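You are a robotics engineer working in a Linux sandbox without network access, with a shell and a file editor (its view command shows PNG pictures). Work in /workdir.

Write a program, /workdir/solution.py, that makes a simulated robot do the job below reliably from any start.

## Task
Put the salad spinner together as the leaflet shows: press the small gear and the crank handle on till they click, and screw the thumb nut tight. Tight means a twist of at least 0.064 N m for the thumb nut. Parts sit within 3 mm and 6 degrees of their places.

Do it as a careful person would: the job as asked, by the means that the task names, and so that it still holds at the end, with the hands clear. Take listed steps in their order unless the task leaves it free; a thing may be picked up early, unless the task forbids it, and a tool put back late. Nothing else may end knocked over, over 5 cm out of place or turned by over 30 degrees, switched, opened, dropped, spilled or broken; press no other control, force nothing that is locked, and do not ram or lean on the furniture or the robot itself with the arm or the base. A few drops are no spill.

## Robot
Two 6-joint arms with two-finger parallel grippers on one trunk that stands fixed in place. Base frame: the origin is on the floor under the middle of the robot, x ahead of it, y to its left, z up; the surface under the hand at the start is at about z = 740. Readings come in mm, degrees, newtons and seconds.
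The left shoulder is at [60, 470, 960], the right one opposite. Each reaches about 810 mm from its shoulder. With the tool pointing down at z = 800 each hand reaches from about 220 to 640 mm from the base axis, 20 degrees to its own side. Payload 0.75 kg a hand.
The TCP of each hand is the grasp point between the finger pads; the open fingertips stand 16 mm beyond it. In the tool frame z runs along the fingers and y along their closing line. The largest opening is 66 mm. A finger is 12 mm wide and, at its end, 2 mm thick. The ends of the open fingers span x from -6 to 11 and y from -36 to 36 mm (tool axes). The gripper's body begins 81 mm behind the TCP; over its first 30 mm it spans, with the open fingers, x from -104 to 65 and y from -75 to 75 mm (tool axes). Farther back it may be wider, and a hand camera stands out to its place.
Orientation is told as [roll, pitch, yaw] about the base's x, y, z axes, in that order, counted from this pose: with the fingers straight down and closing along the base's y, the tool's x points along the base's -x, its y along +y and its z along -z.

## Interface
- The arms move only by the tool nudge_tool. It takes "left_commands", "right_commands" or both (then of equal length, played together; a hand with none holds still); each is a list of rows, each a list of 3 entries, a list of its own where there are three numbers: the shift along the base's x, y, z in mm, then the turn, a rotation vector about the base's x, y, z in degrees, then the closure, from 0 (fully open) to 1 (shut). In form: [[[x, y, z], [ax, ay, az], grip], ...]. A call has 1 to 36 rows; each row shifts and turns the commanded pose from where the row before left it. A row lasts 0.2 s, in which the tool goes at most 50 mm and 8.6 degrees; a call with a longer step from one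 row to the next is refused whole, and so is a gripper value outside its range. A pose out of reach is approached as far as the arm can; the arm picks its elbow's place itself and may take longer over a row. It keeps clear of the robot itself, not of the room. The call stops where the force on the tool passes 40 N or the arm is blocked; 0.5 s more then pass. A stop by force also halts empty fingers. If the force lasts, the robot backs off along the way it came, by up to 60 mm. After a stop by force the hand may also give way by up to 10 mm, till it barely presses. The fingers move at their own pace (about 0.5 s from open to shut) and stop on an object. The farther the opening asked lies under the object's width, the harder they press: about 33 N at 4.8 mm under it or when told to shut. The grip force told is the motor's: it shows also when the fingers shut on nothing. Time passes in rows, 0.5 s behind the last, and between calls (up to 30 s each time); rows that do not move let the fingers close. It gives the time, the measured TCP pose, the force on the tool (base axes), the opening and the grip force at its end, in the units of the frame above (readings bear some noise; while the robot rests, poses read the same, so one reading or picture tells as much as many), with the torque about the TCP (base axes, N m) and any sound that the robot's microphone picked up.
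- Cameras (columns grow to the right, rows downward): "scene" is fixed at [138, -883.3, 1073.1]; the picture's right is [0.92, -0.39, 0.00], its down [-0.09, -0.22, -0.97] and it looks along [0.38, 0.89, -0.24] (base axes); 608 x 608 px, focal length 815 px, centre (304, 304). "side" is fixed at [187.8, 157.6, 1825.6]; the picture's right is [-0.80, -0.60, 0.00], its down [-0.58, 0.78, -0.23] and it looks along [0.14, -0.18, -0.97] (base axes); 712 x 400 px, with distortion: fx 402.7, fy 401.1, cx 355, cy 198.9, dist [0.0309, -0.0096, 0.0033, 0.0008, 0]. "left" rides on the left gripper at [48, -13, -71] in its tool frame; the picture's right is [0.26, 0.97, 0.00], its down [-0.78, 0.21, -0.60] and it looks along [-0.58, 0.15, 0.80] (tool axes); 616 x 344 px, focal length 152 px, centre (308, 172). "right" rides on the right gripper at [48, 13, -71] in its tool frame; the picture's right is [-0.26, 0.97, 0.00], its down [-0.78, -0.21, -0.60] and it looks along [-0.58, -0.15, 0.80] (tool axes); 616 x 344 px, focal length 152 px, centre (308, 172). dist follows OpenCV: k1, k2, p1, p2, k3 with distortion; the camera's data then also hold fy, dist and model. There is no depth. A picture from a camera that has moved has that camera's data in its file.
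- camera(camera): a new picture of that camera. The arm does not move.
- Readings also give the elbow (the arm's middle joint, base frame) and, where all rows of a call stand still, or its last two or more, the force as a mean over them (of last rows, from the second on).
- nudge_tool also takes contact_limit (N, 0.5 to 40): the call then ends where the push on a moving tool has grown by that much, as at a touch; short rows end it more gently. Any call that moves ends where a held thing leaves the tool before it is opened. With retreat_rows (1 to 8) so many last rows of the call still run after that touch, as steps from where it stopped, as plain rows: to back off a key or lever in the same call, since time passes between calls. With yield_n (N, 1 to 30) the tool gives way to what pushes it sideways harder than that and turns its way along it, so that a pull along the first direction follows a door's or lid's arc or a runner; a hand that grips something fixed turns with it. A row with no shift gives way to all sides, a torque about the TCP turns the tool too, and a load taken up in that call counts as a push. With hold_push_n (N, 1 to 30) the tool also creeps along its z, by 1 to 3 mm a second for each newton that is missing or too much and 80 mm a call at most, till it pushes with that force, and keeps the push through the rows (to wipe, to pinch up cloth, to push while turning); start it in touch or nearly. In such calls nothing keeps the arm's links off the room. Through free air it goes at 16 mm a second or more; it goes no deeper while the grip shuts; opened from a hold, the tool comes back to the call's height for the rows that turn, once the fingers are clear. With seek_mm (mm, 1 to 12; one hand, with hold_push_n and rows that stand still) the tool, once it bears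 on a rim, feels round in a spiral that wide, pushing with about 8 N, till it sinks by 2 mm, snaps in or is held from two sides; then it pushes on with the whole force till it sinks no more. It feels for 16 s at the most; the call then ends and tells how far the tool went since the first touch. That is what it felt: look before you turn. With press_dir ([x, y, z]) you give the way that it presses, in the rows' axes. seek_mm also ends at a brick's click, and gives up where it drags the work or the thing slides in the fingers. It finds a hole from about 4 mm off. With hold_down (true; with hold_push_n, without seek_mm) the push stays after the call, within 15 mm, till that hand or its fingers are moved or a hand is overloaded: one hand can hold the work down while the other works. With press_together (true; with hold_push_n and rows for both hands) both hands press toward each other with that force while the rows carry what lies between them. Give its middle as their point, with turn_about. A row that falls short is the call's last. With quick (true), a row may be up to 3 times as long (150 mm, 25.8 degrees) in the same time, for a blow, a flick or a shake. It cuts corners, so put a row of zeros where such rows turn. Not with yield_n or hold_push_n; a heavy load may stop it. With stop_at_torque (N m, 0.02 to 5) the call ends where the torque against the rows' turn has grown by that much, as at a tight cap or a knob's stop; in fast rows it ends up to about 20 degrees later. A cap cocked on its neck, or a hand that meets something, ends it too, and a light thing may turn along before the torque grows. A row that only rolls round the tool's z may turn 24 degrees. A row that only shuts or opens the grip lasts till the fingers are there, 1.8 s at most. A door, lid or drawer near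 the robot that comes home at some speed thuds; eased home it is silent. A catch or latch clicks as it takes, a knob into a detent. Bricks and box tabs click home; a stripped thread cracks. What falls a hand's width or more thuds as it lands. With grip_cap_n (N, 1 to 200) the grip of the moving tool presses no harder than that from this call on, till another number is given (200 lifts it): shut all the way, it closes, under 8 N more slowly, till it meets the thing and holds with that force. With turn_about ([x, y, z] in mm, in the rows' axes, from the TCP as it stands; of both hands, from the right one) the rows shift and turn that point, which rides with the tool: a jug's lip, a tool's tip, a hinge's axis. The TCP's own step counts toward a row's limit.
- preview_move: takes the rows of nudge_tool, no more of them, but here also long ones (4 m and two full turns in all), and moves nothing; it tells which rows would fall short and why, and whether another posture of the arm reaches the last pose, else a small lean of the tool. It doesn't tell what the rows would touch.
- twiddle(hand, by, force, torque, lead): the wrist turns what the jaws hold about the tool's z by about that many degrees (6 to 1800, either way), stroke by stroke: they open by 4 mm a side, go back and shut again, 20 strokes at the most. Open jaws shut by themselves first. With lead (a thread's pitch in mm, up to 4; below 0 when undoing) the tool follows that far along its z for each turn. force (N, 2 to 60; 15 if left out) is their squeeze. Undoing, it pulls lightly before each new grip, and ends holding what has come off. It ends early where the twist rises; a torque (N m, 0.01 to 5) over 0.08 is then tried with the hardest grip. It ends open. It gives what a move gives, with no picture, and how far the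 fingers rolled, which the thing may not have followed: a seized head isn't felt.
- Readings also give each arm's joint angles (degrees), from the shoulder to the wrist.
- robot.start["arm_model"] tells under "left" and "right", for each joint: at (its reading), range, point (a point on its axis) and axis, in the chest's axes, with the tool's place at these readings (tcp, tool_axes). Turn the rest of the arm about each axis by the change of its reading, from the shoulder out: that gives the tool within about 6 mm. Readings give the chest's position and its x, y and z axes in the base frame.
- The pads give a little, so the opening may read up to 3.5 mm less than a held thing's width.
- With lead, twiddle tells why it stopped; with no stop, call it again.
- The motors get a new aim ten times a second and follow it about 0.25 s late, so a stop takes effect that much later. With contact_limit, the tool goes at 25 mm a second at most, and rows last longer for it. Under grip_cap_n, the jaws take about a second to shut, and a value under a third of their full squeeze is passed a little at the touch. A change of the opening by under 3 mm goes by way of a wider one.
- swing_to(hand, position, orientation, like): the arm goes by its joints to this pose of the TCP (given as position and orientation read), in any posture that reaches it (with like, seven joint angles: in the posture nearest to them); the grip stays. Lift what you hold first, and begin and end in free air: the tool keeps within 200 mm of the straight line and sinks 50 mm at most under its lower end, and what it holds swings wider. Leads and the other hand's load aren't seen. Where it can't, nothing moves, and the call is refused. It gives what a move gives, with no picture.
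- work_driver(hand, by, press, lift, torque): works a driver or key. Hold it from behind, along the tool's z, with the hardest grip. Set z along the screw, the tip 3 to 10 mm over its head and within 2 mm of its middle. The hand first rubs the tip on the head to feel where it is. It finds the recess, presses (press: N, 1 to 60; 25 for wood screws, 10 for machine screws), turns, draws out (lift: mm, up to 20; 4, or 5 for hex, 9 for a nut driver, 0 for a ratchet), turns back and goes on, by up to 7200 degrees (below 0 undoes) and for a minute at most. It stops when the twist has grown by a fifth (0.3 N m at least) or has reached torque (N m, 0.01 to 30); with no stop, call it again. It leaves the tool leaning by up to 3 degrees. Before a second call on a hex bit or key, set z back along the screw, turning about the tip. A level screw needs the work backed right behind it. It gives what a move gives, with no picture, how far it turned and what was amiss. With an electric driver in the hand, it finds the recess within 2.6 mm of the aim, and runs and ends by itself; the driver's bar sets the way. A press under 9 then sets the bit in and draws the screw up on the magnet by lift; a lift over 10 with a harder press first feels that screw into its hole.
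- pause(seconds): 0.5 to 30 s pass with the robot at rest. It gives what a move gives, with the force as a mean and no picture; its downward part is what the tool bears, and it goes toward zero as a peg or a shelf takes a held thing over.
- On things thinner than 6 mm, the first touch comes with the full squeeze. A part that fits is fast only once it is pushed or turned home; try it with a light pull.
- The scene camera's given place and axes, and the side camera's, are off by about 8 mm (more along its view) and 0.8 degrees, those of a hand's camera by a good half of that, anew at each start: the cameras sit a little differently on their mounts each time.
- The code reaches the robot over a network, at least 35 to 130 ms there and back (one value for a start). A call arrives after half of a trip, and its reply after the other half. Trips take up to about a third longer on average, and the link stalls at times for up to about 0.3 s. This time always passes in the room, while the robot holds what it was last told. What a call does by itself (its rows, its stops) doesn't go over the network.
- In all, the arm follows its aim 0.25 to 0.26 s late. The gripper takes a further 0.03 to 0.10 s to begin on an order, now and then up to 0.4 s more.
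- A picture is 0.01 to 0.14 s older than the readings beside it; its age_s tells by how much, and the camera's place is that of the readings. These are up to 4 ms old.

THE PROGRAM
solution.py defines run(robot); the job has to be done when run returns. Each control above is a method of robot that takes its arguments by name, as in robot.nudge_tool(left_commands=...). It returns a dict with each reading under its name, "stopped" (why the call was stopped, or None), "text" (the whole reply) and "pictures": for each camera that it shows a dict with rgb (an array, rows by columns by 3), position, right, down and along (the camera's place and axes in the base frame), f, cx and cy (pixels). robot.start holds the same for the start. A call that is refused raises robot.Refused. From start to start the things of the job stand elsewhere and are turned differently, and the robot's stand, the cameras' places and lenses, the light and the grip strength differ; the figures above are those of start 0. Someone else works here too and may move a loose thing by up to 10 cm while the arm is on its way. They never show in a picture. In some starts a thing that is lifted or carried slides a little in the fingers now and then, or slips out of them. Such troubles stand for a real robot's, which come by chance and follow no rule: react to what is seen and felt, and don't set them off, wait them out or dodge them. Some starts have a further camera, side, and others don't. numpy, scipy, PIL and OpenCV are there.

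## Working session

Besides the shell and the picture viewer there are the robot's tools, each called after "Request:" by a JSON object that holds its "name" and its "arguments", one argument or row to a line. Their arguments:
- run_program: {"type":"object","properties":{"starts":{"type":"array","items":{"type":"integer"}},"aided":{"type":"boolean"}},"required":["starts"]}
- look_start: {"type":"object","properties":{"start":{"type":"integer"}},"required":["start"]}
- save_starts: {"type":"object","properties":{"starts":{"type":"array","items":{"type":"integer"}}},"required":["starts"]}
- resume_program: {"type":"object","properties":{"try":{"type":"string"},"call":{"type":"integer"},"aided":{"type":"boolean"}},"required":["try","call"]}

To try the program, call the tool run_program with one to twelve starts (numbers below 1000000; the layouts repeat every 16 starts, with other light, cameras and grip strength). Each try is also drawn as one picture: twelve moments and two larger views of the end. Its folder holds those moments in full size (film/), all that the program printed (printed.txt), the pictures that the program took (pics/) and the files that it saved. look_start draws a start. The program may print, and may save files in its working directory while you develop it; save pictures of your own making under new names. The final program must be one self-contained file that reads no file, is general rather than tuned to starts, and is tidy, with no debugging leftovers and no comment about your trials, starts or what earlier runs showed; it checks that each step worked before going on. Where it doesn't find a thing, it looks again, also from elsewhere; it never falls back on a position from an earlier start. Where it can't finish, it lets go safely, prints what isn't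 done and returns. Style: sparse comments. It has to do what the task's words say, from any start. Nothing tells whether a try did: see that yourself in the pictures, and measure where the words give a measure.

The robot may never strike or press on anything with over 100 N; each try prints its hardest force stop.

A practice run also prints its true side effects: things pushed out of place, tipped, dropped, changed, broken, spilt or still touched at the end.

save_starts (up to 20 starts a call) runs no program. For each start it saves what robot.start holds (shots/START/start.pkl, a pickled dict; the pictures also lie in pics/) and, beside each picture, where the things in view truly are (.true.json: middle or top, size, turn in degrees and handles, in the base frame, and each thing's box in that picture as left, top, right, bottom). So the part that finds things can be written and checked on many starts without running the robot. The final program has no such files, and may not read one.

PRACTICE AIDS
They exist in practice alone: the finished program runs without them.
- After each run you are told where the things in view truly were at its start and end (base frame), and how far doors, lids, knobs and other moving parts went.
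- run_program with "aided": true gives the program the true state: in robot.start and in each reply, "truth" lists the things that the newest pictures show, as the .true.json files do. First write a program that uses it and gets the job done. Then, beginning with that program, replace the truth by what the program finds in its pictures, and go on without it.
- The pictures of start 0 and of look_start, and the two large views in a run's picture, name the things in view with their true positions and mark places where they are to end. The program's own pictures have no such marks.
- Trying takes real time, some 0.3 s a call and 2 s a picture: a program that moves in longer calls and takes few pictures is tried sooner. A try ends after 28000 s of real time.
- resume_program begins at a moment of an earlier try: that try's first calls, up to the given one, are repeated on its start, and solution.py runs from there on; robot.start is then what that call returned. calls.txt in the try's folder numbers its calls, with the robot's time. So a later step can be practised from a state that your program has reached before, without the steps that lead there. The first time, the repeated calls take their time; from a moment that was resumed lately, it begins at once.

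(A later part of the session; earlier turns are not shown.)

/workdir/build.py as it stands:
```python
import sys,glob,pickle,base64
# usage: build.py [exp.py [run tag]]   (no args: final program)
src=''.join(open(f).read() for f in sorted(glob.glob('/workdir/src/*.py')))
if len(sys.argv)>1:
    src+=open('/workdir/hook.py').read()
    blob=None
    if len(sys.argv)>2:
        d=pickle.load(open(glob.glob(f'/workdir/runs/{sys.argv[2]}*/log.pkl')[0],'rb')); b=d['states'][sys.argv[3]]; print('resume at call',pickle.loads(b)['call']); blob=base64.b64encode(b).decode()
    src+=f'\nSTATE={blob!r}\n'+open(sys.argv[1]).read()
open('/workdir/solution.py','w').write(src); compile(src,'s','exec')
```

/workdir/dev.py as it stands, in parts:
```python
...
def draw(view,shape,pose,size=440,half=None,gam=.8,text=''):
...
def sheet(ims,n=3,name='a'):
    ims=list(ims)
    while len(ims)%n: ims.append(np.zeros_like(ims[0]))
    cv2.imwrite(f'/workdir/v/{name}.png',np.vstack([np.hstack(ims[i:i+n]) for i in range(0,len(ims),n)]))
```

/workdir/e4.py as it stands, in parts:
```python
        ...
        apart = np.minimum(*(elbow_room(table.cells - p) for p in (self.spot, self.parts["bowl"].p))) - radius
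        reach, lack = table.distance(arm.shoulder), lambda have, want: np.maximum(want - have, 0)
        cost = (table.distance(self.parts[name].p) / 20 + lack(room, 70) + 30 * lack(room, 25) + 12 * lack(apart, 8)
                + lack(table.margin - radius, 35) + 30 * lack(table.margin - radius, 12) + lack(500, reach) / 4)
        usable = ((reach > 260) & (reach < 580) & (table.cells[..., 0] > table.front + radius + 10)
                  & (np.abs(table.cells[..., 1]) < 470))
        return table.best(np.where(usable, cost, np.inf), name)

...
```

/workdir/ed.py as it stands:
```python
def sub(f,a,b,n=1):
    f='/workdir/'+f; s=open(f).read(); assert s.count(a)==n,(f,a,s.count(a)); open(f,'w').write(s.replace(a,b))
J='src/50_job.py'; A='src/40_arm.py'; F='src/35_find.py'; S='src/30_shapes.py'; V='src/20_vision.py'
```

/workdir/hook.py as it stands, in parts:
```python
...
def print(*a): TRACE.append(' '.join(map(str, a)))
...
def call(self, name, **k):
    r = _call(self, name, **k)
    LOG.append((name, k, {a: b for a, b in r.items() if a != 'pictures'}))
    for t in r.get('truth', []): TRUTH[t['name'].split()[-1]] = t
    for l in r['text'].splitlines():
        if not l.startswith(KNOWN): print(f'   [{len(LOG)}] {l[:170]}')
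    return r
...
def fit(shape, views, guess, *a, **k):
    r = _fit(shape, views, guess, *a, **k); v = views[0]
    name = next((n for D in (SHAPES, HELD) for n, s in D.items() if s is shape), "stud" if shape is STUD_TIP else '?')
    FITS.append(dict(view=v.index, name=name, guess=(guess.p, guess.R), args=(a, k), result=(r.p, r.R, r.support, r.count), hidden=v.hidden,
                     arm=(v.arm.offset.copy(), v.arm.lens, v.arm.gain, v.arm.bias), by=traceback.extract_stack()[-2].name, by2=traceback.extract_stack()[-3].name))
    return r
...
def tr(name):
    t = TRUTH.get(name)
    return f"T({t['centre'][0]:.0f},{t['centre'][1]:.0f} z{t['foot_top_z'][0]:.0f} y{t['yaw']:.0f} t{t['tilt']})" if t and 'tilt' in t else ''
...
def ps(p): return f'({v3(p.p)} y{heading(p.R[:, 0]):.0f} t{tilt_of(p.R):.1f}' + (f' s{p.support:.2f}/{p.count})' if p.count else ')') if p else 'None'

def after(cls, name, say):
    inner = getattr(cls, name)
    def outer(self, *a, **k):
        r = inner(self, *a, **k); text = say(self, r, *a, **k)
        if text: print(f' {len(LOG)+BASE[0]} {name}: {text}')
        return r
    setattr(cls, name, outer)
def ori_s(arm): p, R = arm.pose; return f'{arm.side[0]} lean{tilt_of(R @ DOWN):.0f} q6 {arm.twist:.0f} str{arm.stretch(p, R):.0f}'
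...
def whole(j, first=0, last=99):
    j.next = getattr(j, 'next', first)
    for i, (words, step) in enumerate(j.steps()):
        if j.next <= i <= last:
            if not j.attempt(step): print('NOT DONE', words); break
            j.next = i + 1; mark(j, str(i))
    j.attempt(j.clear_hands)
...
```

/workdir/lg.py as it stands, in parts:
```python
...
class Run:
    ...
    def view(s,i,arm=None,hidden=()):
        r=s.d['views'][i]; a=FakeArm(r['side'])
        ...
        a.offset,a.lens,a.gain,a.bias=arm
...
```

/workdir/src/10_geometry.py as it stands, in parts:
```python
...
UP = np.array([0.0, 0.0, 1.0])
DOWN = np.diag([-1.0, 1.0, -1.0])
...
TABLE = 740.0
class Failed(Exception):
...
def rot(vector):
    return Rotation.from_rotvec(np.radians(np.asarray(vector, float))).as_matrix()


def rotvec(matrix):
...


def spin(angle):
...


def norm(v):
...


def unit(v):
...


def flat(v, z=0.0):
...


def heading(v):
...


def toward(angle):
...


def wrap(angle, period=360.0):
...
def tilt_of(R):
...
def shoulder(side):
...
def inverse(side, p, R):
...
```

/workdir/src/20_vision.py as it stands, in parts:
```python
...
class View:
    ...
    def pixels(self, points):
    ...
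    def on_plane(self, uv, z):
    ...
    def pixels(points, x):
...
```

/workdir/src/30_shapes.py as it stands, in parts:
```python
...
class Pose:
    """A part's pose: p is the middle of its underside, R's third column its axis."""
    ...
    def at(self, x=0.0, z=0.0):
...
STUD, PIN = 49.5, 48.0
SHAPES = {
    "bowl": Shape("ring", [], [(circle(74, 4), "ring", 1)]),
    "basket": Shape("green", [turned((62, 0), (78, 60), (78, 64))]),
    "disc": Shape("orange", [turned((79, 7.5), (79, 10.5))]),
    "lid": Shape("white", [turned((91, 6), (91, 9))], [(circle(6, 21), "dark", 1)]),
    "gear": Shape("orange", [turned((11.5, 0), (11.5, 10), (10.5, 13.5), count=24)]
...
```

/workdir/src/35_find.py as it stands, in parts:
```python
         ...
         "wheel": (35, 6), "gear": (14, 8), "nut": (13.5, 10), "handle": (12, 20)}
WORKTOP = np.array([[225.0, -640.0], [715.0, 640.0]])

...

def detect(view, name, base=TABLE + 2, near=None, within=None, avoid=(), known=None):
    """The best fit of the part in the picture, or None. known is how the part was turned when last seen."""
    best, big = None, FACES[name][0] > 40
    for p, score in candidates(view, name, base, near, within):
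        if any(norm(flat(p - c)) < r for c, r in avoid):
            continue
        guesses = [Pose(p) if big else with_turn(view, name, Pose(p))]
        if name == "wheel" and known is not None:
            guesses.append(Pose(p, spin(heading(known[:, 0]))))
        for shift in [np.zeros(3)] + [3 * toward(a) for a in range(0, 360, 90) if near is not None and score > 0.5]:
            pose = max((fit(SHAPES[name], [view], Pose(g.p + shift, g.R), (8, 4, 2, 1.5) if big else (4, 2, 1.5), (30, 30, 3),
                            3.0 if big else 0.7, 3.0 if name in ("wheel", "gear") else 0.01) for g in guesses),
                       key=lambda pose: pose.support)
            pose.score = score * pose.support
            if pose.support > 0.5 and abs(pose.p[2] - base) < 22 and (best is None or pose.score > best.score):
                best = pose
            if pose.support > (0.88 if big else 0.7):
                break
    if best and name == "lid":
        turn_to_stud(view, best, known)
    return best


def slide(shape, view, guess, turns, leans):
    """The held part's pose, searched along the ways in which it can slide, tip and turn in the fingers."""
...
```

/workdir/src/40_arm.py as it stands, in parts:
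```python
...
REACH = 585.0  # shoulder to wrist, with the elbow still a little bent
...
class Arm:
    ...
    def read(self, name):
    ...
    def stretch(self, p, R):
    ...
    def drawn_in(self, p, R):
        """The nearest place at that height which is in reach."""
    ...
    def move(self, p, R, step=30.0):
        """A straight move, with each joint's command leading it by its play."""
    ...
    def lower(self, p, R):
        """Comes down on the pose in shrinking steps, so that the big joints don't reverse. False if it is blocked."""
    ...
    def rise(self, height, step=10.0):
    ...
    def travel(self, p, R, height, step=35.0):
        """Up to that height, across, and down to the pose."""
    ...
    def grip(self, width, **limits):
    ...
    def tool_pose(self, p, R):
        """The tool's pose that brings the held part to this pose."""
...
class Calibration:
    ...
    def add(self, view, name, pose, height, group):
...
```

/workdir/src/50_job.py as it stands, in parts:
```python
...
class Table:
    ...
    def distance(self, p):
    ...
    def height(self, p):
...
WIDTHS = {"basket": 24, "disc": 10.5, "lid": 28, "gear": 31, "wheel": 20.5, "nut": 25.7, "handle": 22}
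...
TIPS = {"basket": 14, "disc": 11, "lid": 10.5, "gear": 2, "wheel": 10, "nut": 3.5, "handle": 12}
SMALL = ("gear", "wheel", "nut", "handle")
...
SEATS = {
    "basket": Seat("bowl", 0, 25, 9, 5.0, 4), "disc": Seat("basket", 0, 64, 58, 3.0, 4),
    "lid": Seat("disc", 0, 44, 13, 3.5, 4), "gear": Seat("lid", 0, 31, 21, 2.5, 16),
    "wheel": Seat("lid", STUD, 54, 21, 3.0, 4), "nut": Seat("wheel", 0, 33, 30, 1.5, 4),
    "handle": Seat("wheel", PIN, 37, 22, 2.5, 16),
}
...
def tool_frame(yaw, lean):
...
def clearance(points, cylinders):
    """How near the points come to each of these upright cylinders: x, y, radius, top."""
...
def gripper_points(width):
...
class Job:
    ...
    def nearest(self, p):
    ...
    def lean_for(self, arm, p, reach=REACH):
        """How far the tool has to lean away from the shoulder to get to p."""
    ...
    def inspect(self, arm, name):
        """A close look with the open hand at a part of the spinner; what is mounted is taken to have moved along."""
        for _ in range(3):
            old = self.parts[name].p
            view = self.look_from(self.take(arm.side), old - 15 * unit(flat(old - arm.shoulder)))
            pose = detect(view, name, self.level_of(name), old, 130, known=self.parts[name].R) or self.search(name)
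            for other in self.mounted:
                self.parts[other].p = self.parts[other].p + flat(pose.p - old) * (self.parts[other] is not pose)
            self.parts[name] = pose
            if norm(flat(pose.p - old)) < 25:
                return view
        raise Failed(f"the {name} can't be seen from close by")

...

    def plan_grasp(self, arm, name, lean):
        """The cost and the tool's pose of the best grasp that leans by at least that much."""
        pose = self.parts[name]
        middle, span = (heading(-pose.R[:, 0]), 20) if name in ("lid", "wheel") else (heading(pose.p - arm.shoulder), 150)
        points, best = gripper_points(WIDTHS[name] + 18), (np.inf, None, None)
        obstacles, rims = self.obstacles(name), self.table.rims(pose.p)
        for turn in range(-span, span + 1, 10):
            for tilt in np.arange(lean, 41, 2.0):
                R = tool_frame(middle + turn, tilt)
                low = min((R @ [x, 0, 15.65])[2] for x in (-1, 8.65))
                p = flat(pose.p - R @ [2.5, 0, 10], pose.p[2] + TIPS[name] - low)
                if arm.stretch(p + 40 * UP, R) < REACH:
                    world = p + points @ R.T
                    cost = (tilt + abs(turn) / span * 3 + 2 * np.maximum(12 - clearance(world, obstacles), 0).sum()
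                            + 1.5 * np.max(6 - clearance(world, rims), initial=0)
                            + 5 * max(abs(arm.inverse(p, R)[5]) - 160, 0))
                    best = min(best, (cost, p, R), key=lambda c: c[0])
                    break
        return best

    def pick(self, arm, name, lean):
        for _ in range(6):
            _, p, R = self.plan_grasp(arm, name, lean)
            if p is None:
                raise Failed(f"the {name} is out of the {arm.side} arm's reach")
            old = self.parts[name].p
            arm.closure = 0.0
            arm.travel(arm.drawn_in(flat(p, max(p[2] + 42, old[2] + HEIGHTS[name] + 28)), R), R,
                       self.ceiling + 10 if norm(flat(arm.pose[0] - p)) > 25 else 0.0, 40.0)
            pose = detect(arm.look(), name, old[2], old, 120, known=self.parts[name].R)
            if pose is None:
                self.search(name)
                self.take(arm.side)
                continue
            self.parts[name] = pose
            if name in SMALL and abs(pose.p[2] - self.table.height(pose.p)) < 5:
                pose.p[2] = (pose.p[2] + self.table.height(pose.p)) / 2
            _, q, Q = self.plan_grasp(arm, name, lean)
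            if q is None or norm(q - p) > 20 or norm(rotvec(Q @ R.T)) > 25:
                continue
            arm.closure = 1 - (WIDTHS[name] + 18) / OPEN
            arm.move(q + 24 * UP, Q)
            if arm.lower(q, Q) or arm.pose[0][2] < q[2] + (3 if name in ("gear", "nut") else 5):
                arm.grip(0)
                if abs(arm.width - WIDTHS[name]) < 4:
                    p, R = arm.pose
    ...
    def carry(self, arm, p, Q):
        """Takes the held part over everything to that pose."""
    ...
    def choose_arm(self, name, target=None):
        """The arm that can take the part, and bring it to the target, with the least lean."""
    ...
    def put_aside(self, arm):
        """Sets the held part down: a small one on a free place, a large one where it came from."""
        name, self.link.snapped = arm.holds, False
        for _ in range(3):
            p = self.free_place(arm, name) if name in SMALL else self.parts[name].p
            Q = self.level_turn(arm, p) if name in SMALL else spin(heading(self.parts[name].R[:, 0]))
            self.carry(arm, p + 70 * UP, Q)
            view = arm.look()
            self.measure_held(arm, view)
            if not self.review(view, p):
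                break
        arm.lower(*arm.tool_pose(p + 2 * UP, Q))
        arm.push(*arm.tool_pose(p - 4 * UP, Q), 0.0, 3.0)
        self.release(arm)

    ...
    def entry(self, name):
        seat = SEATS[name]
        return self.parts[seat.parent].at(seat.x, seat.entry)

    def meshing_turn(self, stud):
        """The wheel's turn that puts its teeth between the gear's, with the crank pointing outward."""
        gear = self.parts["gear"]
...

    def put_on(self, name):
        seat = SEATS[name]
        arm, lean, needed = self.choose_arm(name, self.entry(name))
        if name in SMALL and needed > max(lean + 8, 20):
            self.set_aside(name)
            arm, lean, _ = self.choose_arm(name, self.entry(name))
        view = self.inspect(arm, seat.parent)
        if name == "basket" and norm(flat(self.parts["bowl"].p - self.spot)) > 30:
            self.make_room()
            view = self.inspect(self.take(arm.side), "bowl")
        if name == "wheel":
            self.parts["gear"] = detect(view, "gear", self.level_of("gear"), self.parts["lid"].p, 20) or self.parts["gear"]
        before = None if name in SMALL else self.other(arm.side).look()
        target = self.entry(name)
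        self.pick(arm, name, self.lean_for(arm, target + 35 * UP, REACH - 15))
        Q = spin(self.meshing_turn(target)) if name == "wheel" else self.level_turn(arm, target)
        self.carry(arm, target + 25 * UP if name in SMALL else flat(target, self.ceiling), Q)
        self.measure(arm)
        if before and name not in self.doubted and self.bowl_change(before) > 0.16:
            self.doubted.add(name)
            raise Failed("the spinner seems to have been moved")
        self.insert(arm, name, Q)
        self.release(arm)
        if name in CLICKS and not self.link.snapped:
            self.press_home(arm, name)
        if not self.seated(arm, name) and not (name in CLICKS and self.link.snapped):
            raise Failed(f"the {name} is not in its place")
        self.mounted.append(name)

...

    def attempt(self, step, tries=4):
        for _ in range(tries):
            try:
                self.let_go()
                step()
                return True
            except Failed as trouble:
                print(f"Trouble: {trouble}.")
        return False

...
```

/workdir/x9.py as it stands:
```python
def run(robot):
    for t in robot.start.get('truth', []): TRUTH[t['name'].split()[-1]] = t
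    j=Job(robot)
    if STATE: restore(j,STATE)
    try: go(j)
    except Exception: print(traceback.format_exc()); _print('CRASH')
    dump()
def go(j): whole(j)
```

```bash
cd /workdir && cat > e5.py <<'EOF'
from ed import *
sub(F,'''def detect(view, name,''','''def lies(pose):
    return tilt_of(pose.R) > 45


def footing(pose):
    """The height of what a part stands or lies on."""
    return pose.p[2] - LYING_HEIGHT * lies(pose)


def fallen_handle(view, p):
    """The best fit of the handle on its side, where a standing one would show at p."""
    middle = view.on_plane(view.pixels(p + 20 * UP), p[2] + LYING_HEIGHT + 2)
    return max((fit(SHAPES["handle"], [view], Pose(middle - 15 * R[:, 2], R), (4, 2, 1.5), (30, 30, 2), 0.7, 15.0)
                for a in range(0, 360, 30) for R in [spin(a) @ LYING]), key=lambda pose: pose.support)


def detect(view, name,''')
sub(F,'''WORKTOP = ''','''# the turn of the handle on its side, and the height of its underside's middle then
LYING, LYING_HEIGHT = rot([-83, 0, 0]), 9.4
WORKTOP = ''')
sub(F,'''            if pose.support > (0.88 if big else 0.7):
                break
''','''            if pose.support > (0.88 if big else 0.7):
                break
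        if name == "handle" and base < TABLE + 15 and near is not None and score > 0.4 and pose.support < 0.85:
            pose = fallen_handle(view, p)
            pose.score = score * (pose.support - 0.1)
            if pose.support > 0.7 and (best is None or pose.score > best.score):
                best = pose
''')
s=open(J).read()
a=s.index('    def plan_grasp('); b=s.index('    def pick(')
s=s[:a]+'''    def grasps(self, arm, name, lean):
        """Ways to take the part, as cost and tool's pose. A standing one is taken with at least that lean."""
        pose = self.parts[name]
        if lies(pose):
            for turn, tilt in [(0, -35), *product((0, 180), (0, 15, 30))]:
                R = tool_frame(heading(pose.R[:, 2]) + turn, tilt)
                yield (tilt + 35) * 2, pose.at(0, 23) - R @ [3, 0, 8], R
            return
        middle, span = (heading(-pose.R[:, 0]), 20) if name in ("lid", "wheel") else (heading(pose.p - arm.shoulder), 150)
        for turn, back in product(range(-span, span + 1, 10), (0, 180) if name == "lid" else (0,)):
            for tilt in np.arange(lean, 41, 2.0):
                R = tool_frame(middle + turn + back, tilt)
                low = min((R @ [x, 0, 15.65])[2] for x in (-1, 8.65))
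                p = flat(pose.p - R @ [2.5, 0, 10], pose.p[2] + TIPS[name] - low)
                if arm.stretch(p + 40 * UP, R) < REACH:
                    yield tilt + abs(turn) / span * 3 + back, p, R
                    break

    def plan_grasp(self, arm, name, lean):
        """The cost and the tool's pose of the best grasp."""
        points, best = gripper_points(WIDTHS[name] + 18), (np.inf, None, None)
        obstacles, rims = self.obstacles(name), self.table.rims(self.parts[name].p)
        for cost, p, R in self.grasps(arm, name, lean):
            world, joints = p + points @ R.T, np.abs(arm.inverse(p, R))
            cost += (2 * np.maximum(12 - clearance(world, obstacles), 0).sum() + 5 * max(joints[5] - 160, 0)
                     + 1.5 * np.max(6 - clearance(world, rims), initial=0))
            if arm.stretch(p + 40 * UP, R) < REACH and joints[4] < 118 and cost < best[0]:
                best = cost, p, R
        return best

'''+s[b:]
open(J,'w').write(s)
sub(J,'''            old = self.parts[name].p
            arm.closure = 0.0
            arm.travel(arm.drawn_in(flat(p, max''','''            old = flat(self.parts[name].p, footing(self.parts[name]))
            arm.closure = 0.0
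            arm.travel(arm.drawn_in(flat(p, max''')
sub(J,'''            if name in SMALL and abs(pose.p[2] - self.table.height(pose.p)) < 5:
                pose.p[2] = (pose.p[2] + self.table.height(pose.p)) / 2
''','''            error = footing(pose) - self.table.height(pose.p)
            if name in SMALL and abs(error) < 5:
                pose.p[2] -= error / 2
''')
sub(J,'''        reach, lack = table.distance(arm.shoulder), lambda have, want: np.maximum(want - have, 0)
''','''        reach, lack = table.distance(arm.shoulder), lambda have, want: np.maximum(want - have, 0)
''')
sub(J,'''lack(500, reach) / 4)
''','''lack(500, reach) / 4)
        if lies(self.parts[name]):
            cost += lack(room, 160) + np.abs(reach - 440)
''')
sub(J,'''            self.carry(arm, p + 70 * UP, Q)
''','''            if lies(self.parts[name]) and tilt_of(arm.tool_pose(p, Q)[1] @ DOWN) > 55:
                p, Q = p + LYING_HEIGHT * UP, spin(heading(p - arm.shoulder)) @ LYING
            self.carry(arm, p + 70 * UP, Q)
''')
sub(J,'''        """Sets the held part down: a small one on a free place, a large one where it came from."""
''','''        """Sets a large part back, and a small one on a free place; a fallen one upright if the grip allows it."""
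''')
sub(J,'''        Q = spin(self.meshing_turn(target)) if name''','''        if lies(self.parts[name]):
            raise Failed(f"the {name} has fallen over")
        Q = spin(self.meshing_turn(target)) if name''')
sub(J,'''        seat = SEATS[name]
        arm, lean, needed = self.choose_arm(name, self.entry(name))
''','''        seat = SEATS[name]
        if name == "gear":
            self.turn_lid()
        arm, lean, needed = self.choose_arm(name, self.entry(name))
''')
sub(J,'''    def put_on(self, name):''','''    def turn_lid(self):
        """Leads the lid round by its stud, if that points away from the right arm."""
        for _ in range(4):
            lid = self.parts["lid"]
            turn = lambda: wrap(heading(shoulder("right") - lid.p) - heading(lid.R[:, 0]))
            if abs(turn()) < 50:
                return
            arm = self.nearest(lid.p)
            self.inspect(arm, "lid")
            lid = self.parts["lid"]
            arc = [lid.p + spin(a) @ lid.R @ [STUD, 0, 46] for a in np.linspace(0, turn(), 13)]
            R = tool_frame(heading(lid.p - arm.shoulder), max(self.lean_for(arm, p + 30 * UP, REACH - 15) for p in arc))
            arc = arc - R @ [3, 0, 8]
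            arm.closure = 0.6
            arm.travel(arc[0] + 25 * UP, R, self.ceiling)
            if arm.lower(arc[0], R):
                arm.grip(0, grip_cap_n=5)
                for p in arc[1:]:
                    arm.move(p, R, 8.0)
                lid.R = spin(turn()) @ lid.R
            arm.grip(26, grip_cap_n=200)
            arm.rise(35)
            self.inspect(arm, "lid")
        raise Failed("the lid could not be turned")

    def put_on(self, name):''')
sub(J,"def attempt(self, step, tries=4)","def attempt(self, step, tries=6)")
EOF
python3 e5.py; python3 t39.py | cut -c1-110; cat > t40.py <<'EOF'
from lg import *
import sys
ims=[]
for tag in ('035_start20','035_start27','035_start35','034_start40','034_start43','034_start33'):
    r=Run(tag); out=[]
    for i,rec in enumerate(r.d['views']):
        t=rec['truth'].get('handle',{})
        if not t or t['foot_top_z'][0]>746 or rec['side']!='right' or i<3: continue
        v=r.view(i); p=flat(t['centre'],742)
        if norm(flat(p-v.p))>260 or v.width<60: continue
        big=[(np.array(rec['truth'][o]['centre']),85) for o in('bowl','lid')]
        pose=detect(v,'handle',742,p,120,big)
        out.append(f"{i}:{'L' if t['tilt']>30 else 'U'}"+('-' if not pose else f"{'L' if lies(pose) else 'U'}{pose.support:.2f}"+(f"h{heading(pose.R[:,2]):.0f}" if lies(pose) else '')))
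        if pose and (lies(pose) or t['tilt']>30) and len(ims)<18: ims.append(draw(v,SHAPES['handle'],pose,200,text=out[-1]))
    print(tag,' '.join(out))
sheet(ims,6)
EOF
python3 t40.py
```

```text
 0 d486 s562   2   2   2   2   2   2   2   2   2   2   2   2   2   2   2   2   2   2   2   2   2   2   2   2 
 1 d513 s562   2   2   2   2   2   2   2   2   2   2   2   2   2   2   2   2   2   2   2   2   2   2   2   2 
 2 d582 s588   9   9   9   9   9   9   9   9   9   9   9!  9!  9!  9!  9!  9!  9!  9!  9!  9   9   9   9   9 
 3 d582 s616  18  18  18  18  18  18  18  18  18  18  18! 18! 18! 18! 18! 18! 18! 18! 18! 18  18  18  18  18 
 4 d517 s550   0   0   0   0   0   0   0   0   0   0   0   0   0   0   0   0   0   0   0   0   0   0   0   0 
 5 d535 s579   7   7   7   7   7   7   7   7   7   7   7   7   7   7   7   7   7   7   7   7   7   7   7   7 
 6 d617 s621  19  19  19  19  19  19  19  21  31! 19! 19! 19! 19! 19! 19! 19! 19! 19! 19! 21! 31  19  19  19 
 7 d618 s662  31  31  31  31  31  31  31  31  31  31! 31! 31! 31! 31! 31! 31! 31! 31! 31! 31! 31! 31  31  31 
 8 d531 s594  11  11  11  11  11  11  11  11  11  11  11  11  11  11  11  11  11  11  11  11  11  11  11  11 
 9 d503 s562   2   2   2   2   2   2   2   2   2   2   2   2   2   2   2   2   2   2   2   2   2   2   2   2 
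10 d556 s594  11  11  11  11  11  11  11  11  11  11  11  11  11  11! 11! 11! 11  11  11  11  11  11  11  11 
11 d471 s533   0   0   0   0   0   0   0   0   0   0   0   0   0   0   0   0   0   0   0   0   0   0   0   0 
12 d546 s562   2   2   2   2   2   2   2   2   2   2   2   2   2   2   2   2   2   2   2   2   2   2   2   2 
13 d570 s626  20  20  20  20  20  20  20  20  20  20  20  20! 20! 20! 20! 20! 20! 20! 20! 20  20  20  20  20 
14 d596 s589  10  10  10  10  10  10  10  10  20  10! 10! 10! 10! 10! 10! 10! 10! 10! 10! 32  10  10  10  10 
15 d501 s562   2   2   2   2   2   2   2   2   2   2   2   2   2   2   2   2   2   2   2   2   2   2   2   2 
035_start20 3:UU1.00 4:U- 5:UU1.00 8:U- 9:U- 10:UU1.00 11:UU1.00 12:LL0.97h-8 13:LL1.00h-6 14:LL0.92h-6 15:LL0.96h-7 16:LL0.96h-6 17:LL0.98h-8 18:L- 19:LL0.96h-6 20:LL0.94h-6 21:LL1.00h-9 22:LL1.00h-7 23:LL1.00h-6 24:LL0.96h-6 25:LL1.00h-8 26:LL1.00h-7 27:LL1.00h-6 28:L- 29:LL0.98h-6 30:LU0.54 31:LL0.95h-6 32:L- 33:LL0.91h-5 34:L- 35:LL0.98h-6 36:L- 37:LL0.96h-6 38:L- 39:LL0.98h-6 40:L- 41:LL0.98h-7 42:LL0.97h-6 43:LL0.98h-8 44:L- 45:LL0.98h-6 46:LL0.97h-7 47:LL0.98h-8 48:L- 49:LL1.00h-7 50:LL0.98h-6 51:LL1.00h-6 52:LL1.00h-6
035_start27 4:UU0.89 5:U- 8:U- 9:UL0.93h81 10:UU1.00 11:UU1.00 12:UU1.00 13:UU1.00 14:UU0.96 15:LL0.95h53 16:LL0.94h52 29:L- 30:L- 31:L- 32:L- 34:L- 35:L- 36:LL0.99h53 37:L- 42:L- 49:LL1.00h55 51:LL0.97h53 52:LL1.00h56 53:LL1.00h53 54:LL1.00h53 55:LL1.00h53
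035_start35 3:UU1.00 4:UU0.91 5:UU1.00 8:UU0.95 9:UU0.77 10:UU1.00 11:UU1.00 12:UU1.00 13:UU1.00 14:UU0.82 15:LL1.00h-81 16:LL1.00h-81 17:LL1.00h-80 18:LL1.00h-79 19:LL0.97h-79 20:LL0.97h-81 21:LL1.00h-80 22:LL1.00h-81 23:LL1.00h-81 24:LL1.00h-81 25:LL1.00h-80 26:LL1.00h-81 27:LL1.00h-81 28:LL1.00h-81 29:LL0.90h-82 30:LL0.88h-75 31:LL0.88h-81 32:LL0.92h-81 33:LL0.90h-78 34:L- 35:LL0.88h-79 36:LL0.92h-81 37:LL0.90h-79 38:LL0.84h-80 39:LL0.87h-81 40:LL0.87h-79 41:LL0.86h-79 42:L- 43:LL0.96h-86 44:LL1.00h-86 45:LL1.00h-85 46:L- 47:LL1.00h-84 48:LL1.00h-82 49:LL1.00h-84 50:L- 51:LL1.00h-84 52:L- 53:LL1.00h-82
034_start40 4:UU0.92 5:UU0.95 8:UU0.78 9:U- 18:UU0.88 21:UU0.96 26:UU0.96 30:UU0.88 36:U- 43:UU0.52 48:U- 54:U- 63:UU1.00
034_start43 4:UU0.90 5:U- 8:U- 9:U- 10:U- 11:U- 13:U- 31:UU0.81 33:UU0.94 38:UU0.91 46:UL0.85h-14 51:U- 52:U- 57:U- 58:U- 60:U- 61:U- 62:UU0.98
034_start33 4:UU0.70 5:UU0.67 8:U- 9:U- 17:UU0.96 20:UU0.96 25:UU0.96 28:UU1.00 34:U- 41:U- 46:U- 52:U- 61:UU0.92
```

View /workdir/v/a.png

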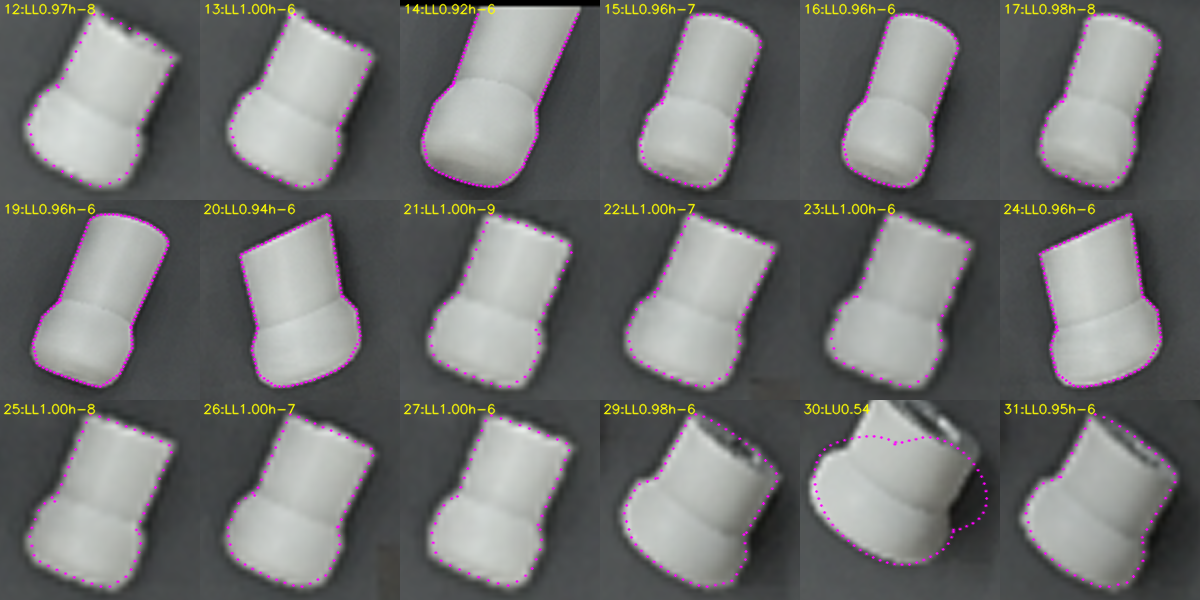

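```bash
cd /workdir; sed '$d' x9.py > x11.py; cat >> x11.py <<'EOF'
_carry, _grasps, DONE = Job.carry, Job.grasps, set()
def carry(j, arm, p, Q):
    name = arm.holds
    if name in DROPS and name not in DONE and traceback.extract_stack()[-2].name == 'put_on':
        DONE.add(name); rng = j.rng
        tool, R = arm.tool_pose(p, Q); p0, R0 = arm.pose; z = tool[2] + max(j.ceiling - p[2], 0)
        d = unit(flat(tool - p0)); L = norm(flat(tool - p0)); s = DROPS[name](rng, L)
        R1 = rot(rotvec(R @ R0.T) * s / L) @ R0
        if name == 'handle' and TOPPLE: R1 = rot(toward(rng.uniform(0, 360)) * 35) @ R1; z = 830
        arm.travel(arm.drawn_in(flat(p0 + d * max(s - 30, 0), z), R1), R1, z, 25.0)
        j.link.call('nudge_tool', **{arm.side + '_commands': [[list(map(float, d * 10)), [0, 0, 0], g] for g in (1, 1 - (WIDTHS[name] + 1) / 66, 0.3, 0.3)]})
        arm.grip(0); j.link.call('pause', seconds=1.0)
        print(f'Trouble INJECT {name} at {s:.0f}/{L:.0f} -> {tr(name)}')
        raise Failed('injected')
    return _carry(j, arm, p, Q)
Job.carry = carry
def grasps(j, arm, name, lean):
    return [g for g in _grasps(j, arm, name, lean) if name != 'lid' or not REVERSE or g[0] >= 180]
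Job.grasps = grasps
after(Job, 'turn_lid', lambda j, r: f'{ps(j.parts["lid"])} {tr("lid")}')
after(Job, 'put_aside', lambda j, r, arm: f'{ori_s(arm)} {ps(j.parts["handle"])} {tr("handle")}')
def go(j):
    j.rng = np.random.default_rng(int(abs(j.link.reading['right_position'][0] * 10 + j.link.reading['left_ft_force'][0] * 1000)))
    whole(j)
EOF
cp x11.py x12.py; cat >> x11.py <<'EOF'
REVERSE, TOPPLE = True, True
DROPS = {n: (lambda rng, L: rng.uniform(0, max(L - 125, 1))) for n in ('wheel', 'handle')}
EOF
cat >> x12.py <<'EOF'
REVERSE, TOPPLE = False, False
DROPS = {n: (lambda rng, L: L - rng.uniform(0, 70)) for n in ('gear', 'wheel', 'nut', 'handle')}
EOF
python3 build.py x11.py
```

```text
(no output)
```

Request:
{"name": "run_program", "arguments": {
  "starts": [38,39,44,45,46,48],
  "aided": true
}}

```text
start 38: the program ran to its end; ended at 192 s after 160 calls; force stops 0; side effects: none; picture: runs/036_start38/film.png
truly, at the start (base frame, mm): spinner bowl middle [438.0, 41.0, 783.0], turned -95.0 degrees; spinner basket middle [481.0, 384.0, 776.0], turned -93.0 degrees; drive disc middle [628.0, 270.0, 766.0], turned -93.0 degrees; spinner lid middle [612.0, -194.0, 772.0], turned -179.0 degrees; crank wheel middle [548.0, -439.0, 759.0], turned 70.0 degrees; small gear middle [413.0, -134.0, 751.0], turned 110.0 degrees; thumb nut middle [470.0, -276.0, 751.0], turned 93.0 degrees; crank handle middle [489.0, -140.0, 759.0], turned 122.0 degrees; black parts tray middle [544.0, -255.0, 746.0], turned -90.0 degrees; grey parts tray middle [553.0, 330.0, 746.0], turned -93.0 degrees
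truly, at the end (base frame, mm): spinner bowl middle [434.0, 18.0, 783.0], turned -98.0 degrees; spinner basket middle [435.0, 18.0, 781.0], turned -132.0 degrees; drive disc middle [434.0, 18.0, 829.0], turned -124.0 degrees; spinner lid middle [618.0, -196.0, 772.0], turned -179.0 degrees; crank wheel middle [548.0, -439.0, 759.0], turned 70.0 degrees; small gear middle [428.0, -359.0, 751.0], turned 63.0 degrees; thumb nut middle [476.0, -278.0, 751.0], turned 93.0 degrees; crank handle middle [495.0, -142.0, 759.0], turned 122.0 degrees; grey parts tray middle [553.0, 330.0, 746.0], turned -93.0 degrees; black parts tray middle [549.0, -257.0, 746.0], turned -90.0 degrees; green napkin middle [547.0, -586.0, 758.0]
['Trouble: the lid is out of reach.', 'Trouble: the lid is out of reach.', 'Trouble: the lid is out of reach.', 'Trouble: the lid is out of reach.', 'Trouble: the lid is out of reach.', 'Trouble: the lid is out of reach.', 'NOT DONE put the lid on']

start 39: the program ran to its end; ended at 219 s after 170 calls; force stops 0; side effects: none; picture: runs/036_start39/film.png
truly, at the start (base frame, mm): spinner bowl middle [519.0, 132.0, 783.0], turned -84.0 degrees; spinner basket middle [428.0, 493.0, 776.0], turned -93.0 degrees; drive disc middle [574.0, 379.0, 766.0], turned -93.0 degrees; spinner lid middle [553.0, -98.0, 771.0], turned -92.0 degrees; crank wheel middle [390.0, -200.0, 762.0], turned 84.0 degrees; small gear middle [320.0, 231.0, 747.0], turned -152.0 degrees; thumb nut middle [347.0, -80.0, 751.0], turned 165.0 degrees; crank handle middle [604.0, -217.0, 759.0], turned 73.0 degrees; black parts tray middle [490.0, -141.0, 746.0], turned -92.0 degrees; grey parts tray middle [500.0, 439.0, 746.0], turned -93.0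 degrees
truly, at the end (base frame, mm): spinner bowl middle [374.0, 90.0, 783.0], turned -87.0 degrees; spinner basket middle [374.0, 89.0, 781.0], turned -147.0 degrees; drive disc middle [375.0, 88.0, 829.0], turned -133.0 degrees; spinner lid middle [553.0, -98.0, 771.0], turned -92.0 degrees; crank wheel middle [390.0, -200.0, 762.0], turned 84.0 degrees; small gear middle [320.0, 231.0, 747.0], turned -152.0 degrees; thumb nut middle [347.0, -337.0, 747.0], turned -173.0 degrees; crank handle middle [604.0, -217.0, 759.0], turned 73.0 degrees; grey parts tray middle [500.0, 439.0, 746.0], turned -93.0 degrees; black parts tray middle [490.0, -141.0, 746.0], turned -92.0 degrees; green napkin middle [498.0, -486.0, 758.0]
['Trouble: the lid is out of reach.', 'Trouble: the lid is out of reach.', 'Trouble: the lid is out of reach.', 'Trouble: the lid is out of reach.', 'Trouble: the lid is out of reach.', 'Trouble: the lid is out of reach.', 'NOT DONE put the lid on']

start 44: the program ran to its end; ended at 1043 s after 931 calls; force stops 0; side effects: none; picture: runs/036_start44/film.png
truly, at the start (base frame, mm): spinner bowl middle [576.0, -24.0, 783.0], turned 75.0 degrees; spinner basket middle [411.0, 311.0, 776.0], turned -84.0 degrees; drive disc middle [575.0, 223.0, 766.0], turned -84.0 degrees; spinner lid middle [572.0, -279.0, 772.0], turned 64.0 degrees; crank wheel middle [395.0, -375.0, 762.0], turned -90.0 degrees; small gear middle [349.0, 4.0, 747.0], turned -31.0 degrees; thumb nut middle [298.0, -390.0, 747.0], turned 70.0 degrees; crank handle middle [297.0, -229.0, 755.0], turned -166.0 degrees; black parts tray middle [490.0, -305.0, 746.0], turned -90.0 degrees; grey parts tray middle [491.0, 269.0, 746.0], turned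 -84.0 degrees
truly, at the end (base frame, mm): spinner bowl middle [333.0, -81.0, 783.0], turned 121.0 degrees; spinner basket middle [333.0, -81.0, 781.0], turned -71.0 degrees; drive disc middle [334.0, -81.0, 829.0], turned -71.0 degrees; spinner lid middle [335.0, -81.0, 847.0], turned -134.0 degrees; crank wheel middle [294.0, -124.0, 859.0], turned -132.0 degrees; small gear middle [334.0, -81.0, 848.0], turned -122.0 degrees; thumb nut middle [300.0, -117.0, 870.0], turned 99.0 degrees; crank handle middle [268.0, -152.0, 878.0], turned -28.0 degrees; black parts tray middle [492.0, -306.0, 746.0], turned -90.0 degrees; grey parts tray middle [491.0, 269.0, 746.0], turned -84.0 degrees; green napkin middle [497.0, -636.0, 758.0]
['Trouble: the lid could not be turned.', 'Trouble: the lid could not be turned.', 'Trouble: the lid could not be turned.', 'Trouble: the lid could not be turned.', 'Trouble: the lid could not be turned.', 'Trouble INJECT wheel at 34/263 -> T(392,-366 z744 y-94 t0)', 'Trouble: injected.', 'Trouble INJECT handle at 1/85 -> T(294,-213 z735 y-174 t83)', 'Trouble: injected.', 'Trouble: the handle has fallen over.']

start 45: the program ran to its end; ended at 710 s after 517 calls; force stops 0; side effects: sp pinion on the floor; picture: runs/036_start45/film.png
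truly, at the start (base frame, mm): spinner bowl middle [514.0, 110.0, 783.0], turned 91.0 degrees; spinner basket middle [355.0, 461.0, 776.0], turned -89.0 degrees; drive disc middle [510.0, 360.0, 766.0], turned -89.0 degrees; spinner lid middle [502.0, -110.0, 771.0], turned -90.0 degrees; crank wheel middle [367.0, -273.0, 762.0], turned -96.0 degrees; small gear middle [300.0, -42.0, 751.0], turned -7.0 degrees; thumb nut middle [538.0, -237.0, 751.0], turned 136.0 degrees; crank handle middle [286.0, -175.0, 759.0], turned -105.0 degrees; black parts tray middle [440.0, -155.0, 746.0], turned -90.0 degrees; grey parts tray middle [431.0, 413.0, 746.0], turned -89.0 degrees
truly, at the end (base frame, mm): spinner bowl middle [270.0, 1.0, 783.0], turned 45.0 degrees; spinner basket middle [270.0, 1.0, 781.0], turned 175.0 degrees; drive disc middle [270.0, 2.0, 829.0], turned -170.0 degrees; spinner lid middle [285.0, 171.0, 770.0], turned -48.0 degrees; crank wheel middle [560.0, -217.0, 775.0], turned -2.0 degrees; small gear middle [-94.0, -2547.0, 16.0], turned 92.0 degrees; thumb nut middle [564.0, -166.0, 778.0], turned 130.0 degrees; crank handle middle [674.0, -112.0, 751.0], turned -81.0 degrees; black parts tray middle [401.0, -140.0, 801.0], turned -78.0 degrees; grey parts tray middle [431.0, 413.0, 746.0], turned -89.0 degrees; green napkin middle [447.0, -486.0, 758.0]
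['Trouble: the lid could not be turned.', 'Trouble: the gear has slipped out of the fingers.', 'Trouble: the lid is nowhere to be seen.', 'Trouble: the lid is nowhere to be seen.', 'Trouble: the lid is nowhere to be seen.', 'Trouble: the lid is nowhere to be seen.', 'NOT DONE press the small gear on']

start 46: the program ran to its end; ended at 199 s after 160 calls; force stops 0; side effects: none; picture: runs/036_start46/film.png
truly, at the start (base frame, mm): spinner bowl middle [486.0, 50.0, 783.0], turned -173.0 degrees; spinner basket middle [475.0, 373.0, 776.0], turned -84.0 degrees; drive disc middle [638.0, 285.0, 766.0], turned -84.0 degrees; spinner lid middle [606.0, -231.0, 771.0], turned -85.0 degrees; crank wheel middle [445.0, -325.0, 762.0], turned -90.0 degrees; small gear middle [446.0, -80.0, 747.0], turned 88.0 degrees; thumb nut middle [349.0, -287.0, 747.0], turned 167.0 degrees; crank handle middle [491.0, -450.0, 755.0], turned -14.0 degrees; grey parts tray middle [555.0, 331.0, 746.0], turned -84.0 degrees; black parts tray middle [540.0, -255.0, 746.0], turned -90.0 degrees
truly, at the end (base frame, mm): spinner bowl middle [410.0, 15.0, 783.0], turned -172.0 degrees; spinner basket middle [411.0, 15.0, 781.0], turned -122.0 degrees; drive disc middle [412.0, 15.0, 829.0], turned -119.0 degrees; spinner lid middle [606.0, -231.0, 771.0], turned -85.0 degrees; crank wheel middle [445.0, -325.0, 762.0], turned -90.0 degrees; small gear middle [439.0, -180.0, 751.0], turned 50.0 degrees; thumb nut middle [349.0, -287.0, 747.0], turned 167.0 degrees; crank handle middle [491.0, -450.0, 755.0], turned -14.0 degrees; black parts tray middle [540.0, -255.0, 746.0], turned -90.0 degrees; grey parts tray middle [555.0, 331.0, 746.0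], turned -84.0 degrees; green napkin middle [547.0, -586.0, 758.0]
['Trouble: the lid is out of reach.', 'Trouble: the lid is out of reach.', 'Trouble: the lid is out of reach.', 'Trouble: the lid is out of reach.', 'Trouble: the lid is out of reach.', 'Trouble: the lid is out of reach.', 'NOT DONE put the lid on']

start 48: the program ran to its end; ended at 816 s after 669 calls; force stops 0; side effects: none; picture: runs/036_start48/film.png
truly, at the start (base frame, mm): spinner bowl middle [516.0, -26.0, 783.0], turned 6.0 degrees; spinner basket middle [367.0, 336.0, 776.0], turned -89.0 degrees; drive disc middle [521.0, 232.0, 766.0], turned -89.0 degrees; spinner lid middle [497.0, -257.0, 771.0], turned -91.0 degrees; crank wheel middle [304.0, -365.0, 762.0], turned 93.0 degrees; small gear middle [381.0, 18.0, 747.0], turned -8.0 degrees; thumb nut middle [266.0, 21.0, 747.0], turned -18.0 degrees; crank handle middle [389.0, -103.0, 755.0], turned -173.0 degrees; grey parts tray middle [443.0, 286.0, 746.0], turned -89.0 degrees; black parts tray middle [434.0, -301.0, 746.0], turned -91.0 degrees
truly, at the end (base frame, mm): spinner bowl middle [280.0, -36.0, 783.0], turned -46.0 degrees; spinner basket middle [280.0, -36.0, 781.0], turned -176.0 degrees; drive disc middle [280.0, -34.0, 829.0], turned -176.0 degrees; spinner lid middle [279.0, -34.0, 847.0], turned -105.0 degrees; crank wheel middle [262.0, -92.0, 859.0], turned -118.0 degrees; small gear middle [280.0, -34.0, 848.0], turned 61.0 degrees; thumb nut middle [266.0, -83.0, 870.0], turned -43.0 degrees; crank handle middle [325.0, -207.0, 759.0], turned -77.0 degrees; black parts tray middle [434.0, -300.0, 746.0], turned -91.0 degrees; grey parts tray middle [443.0, 286.0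, 746.0], turned -90.0 degrees; green napkin middle [447.0, -636.0, 758.0]
['Trouble INJECT wheel at 11/289 -> T(304,-362 z744 y99 t0)', 'Trouble: injected.', 'Trouble INJECT handle at 169/434 -> T(459,-321 z737 y144 t83', 'Trouble: injected.', "Trouble: the handle is out of the right arm's reach.", 'Trouble: the handle is out of reach.', 'Trouble: the handle is not in its place.', 'Trouble: the handle sits askew in the fingers.', 'Trouble: the handle sits askew in the fingers.', 'NOT DONE press the crank handle on']
```

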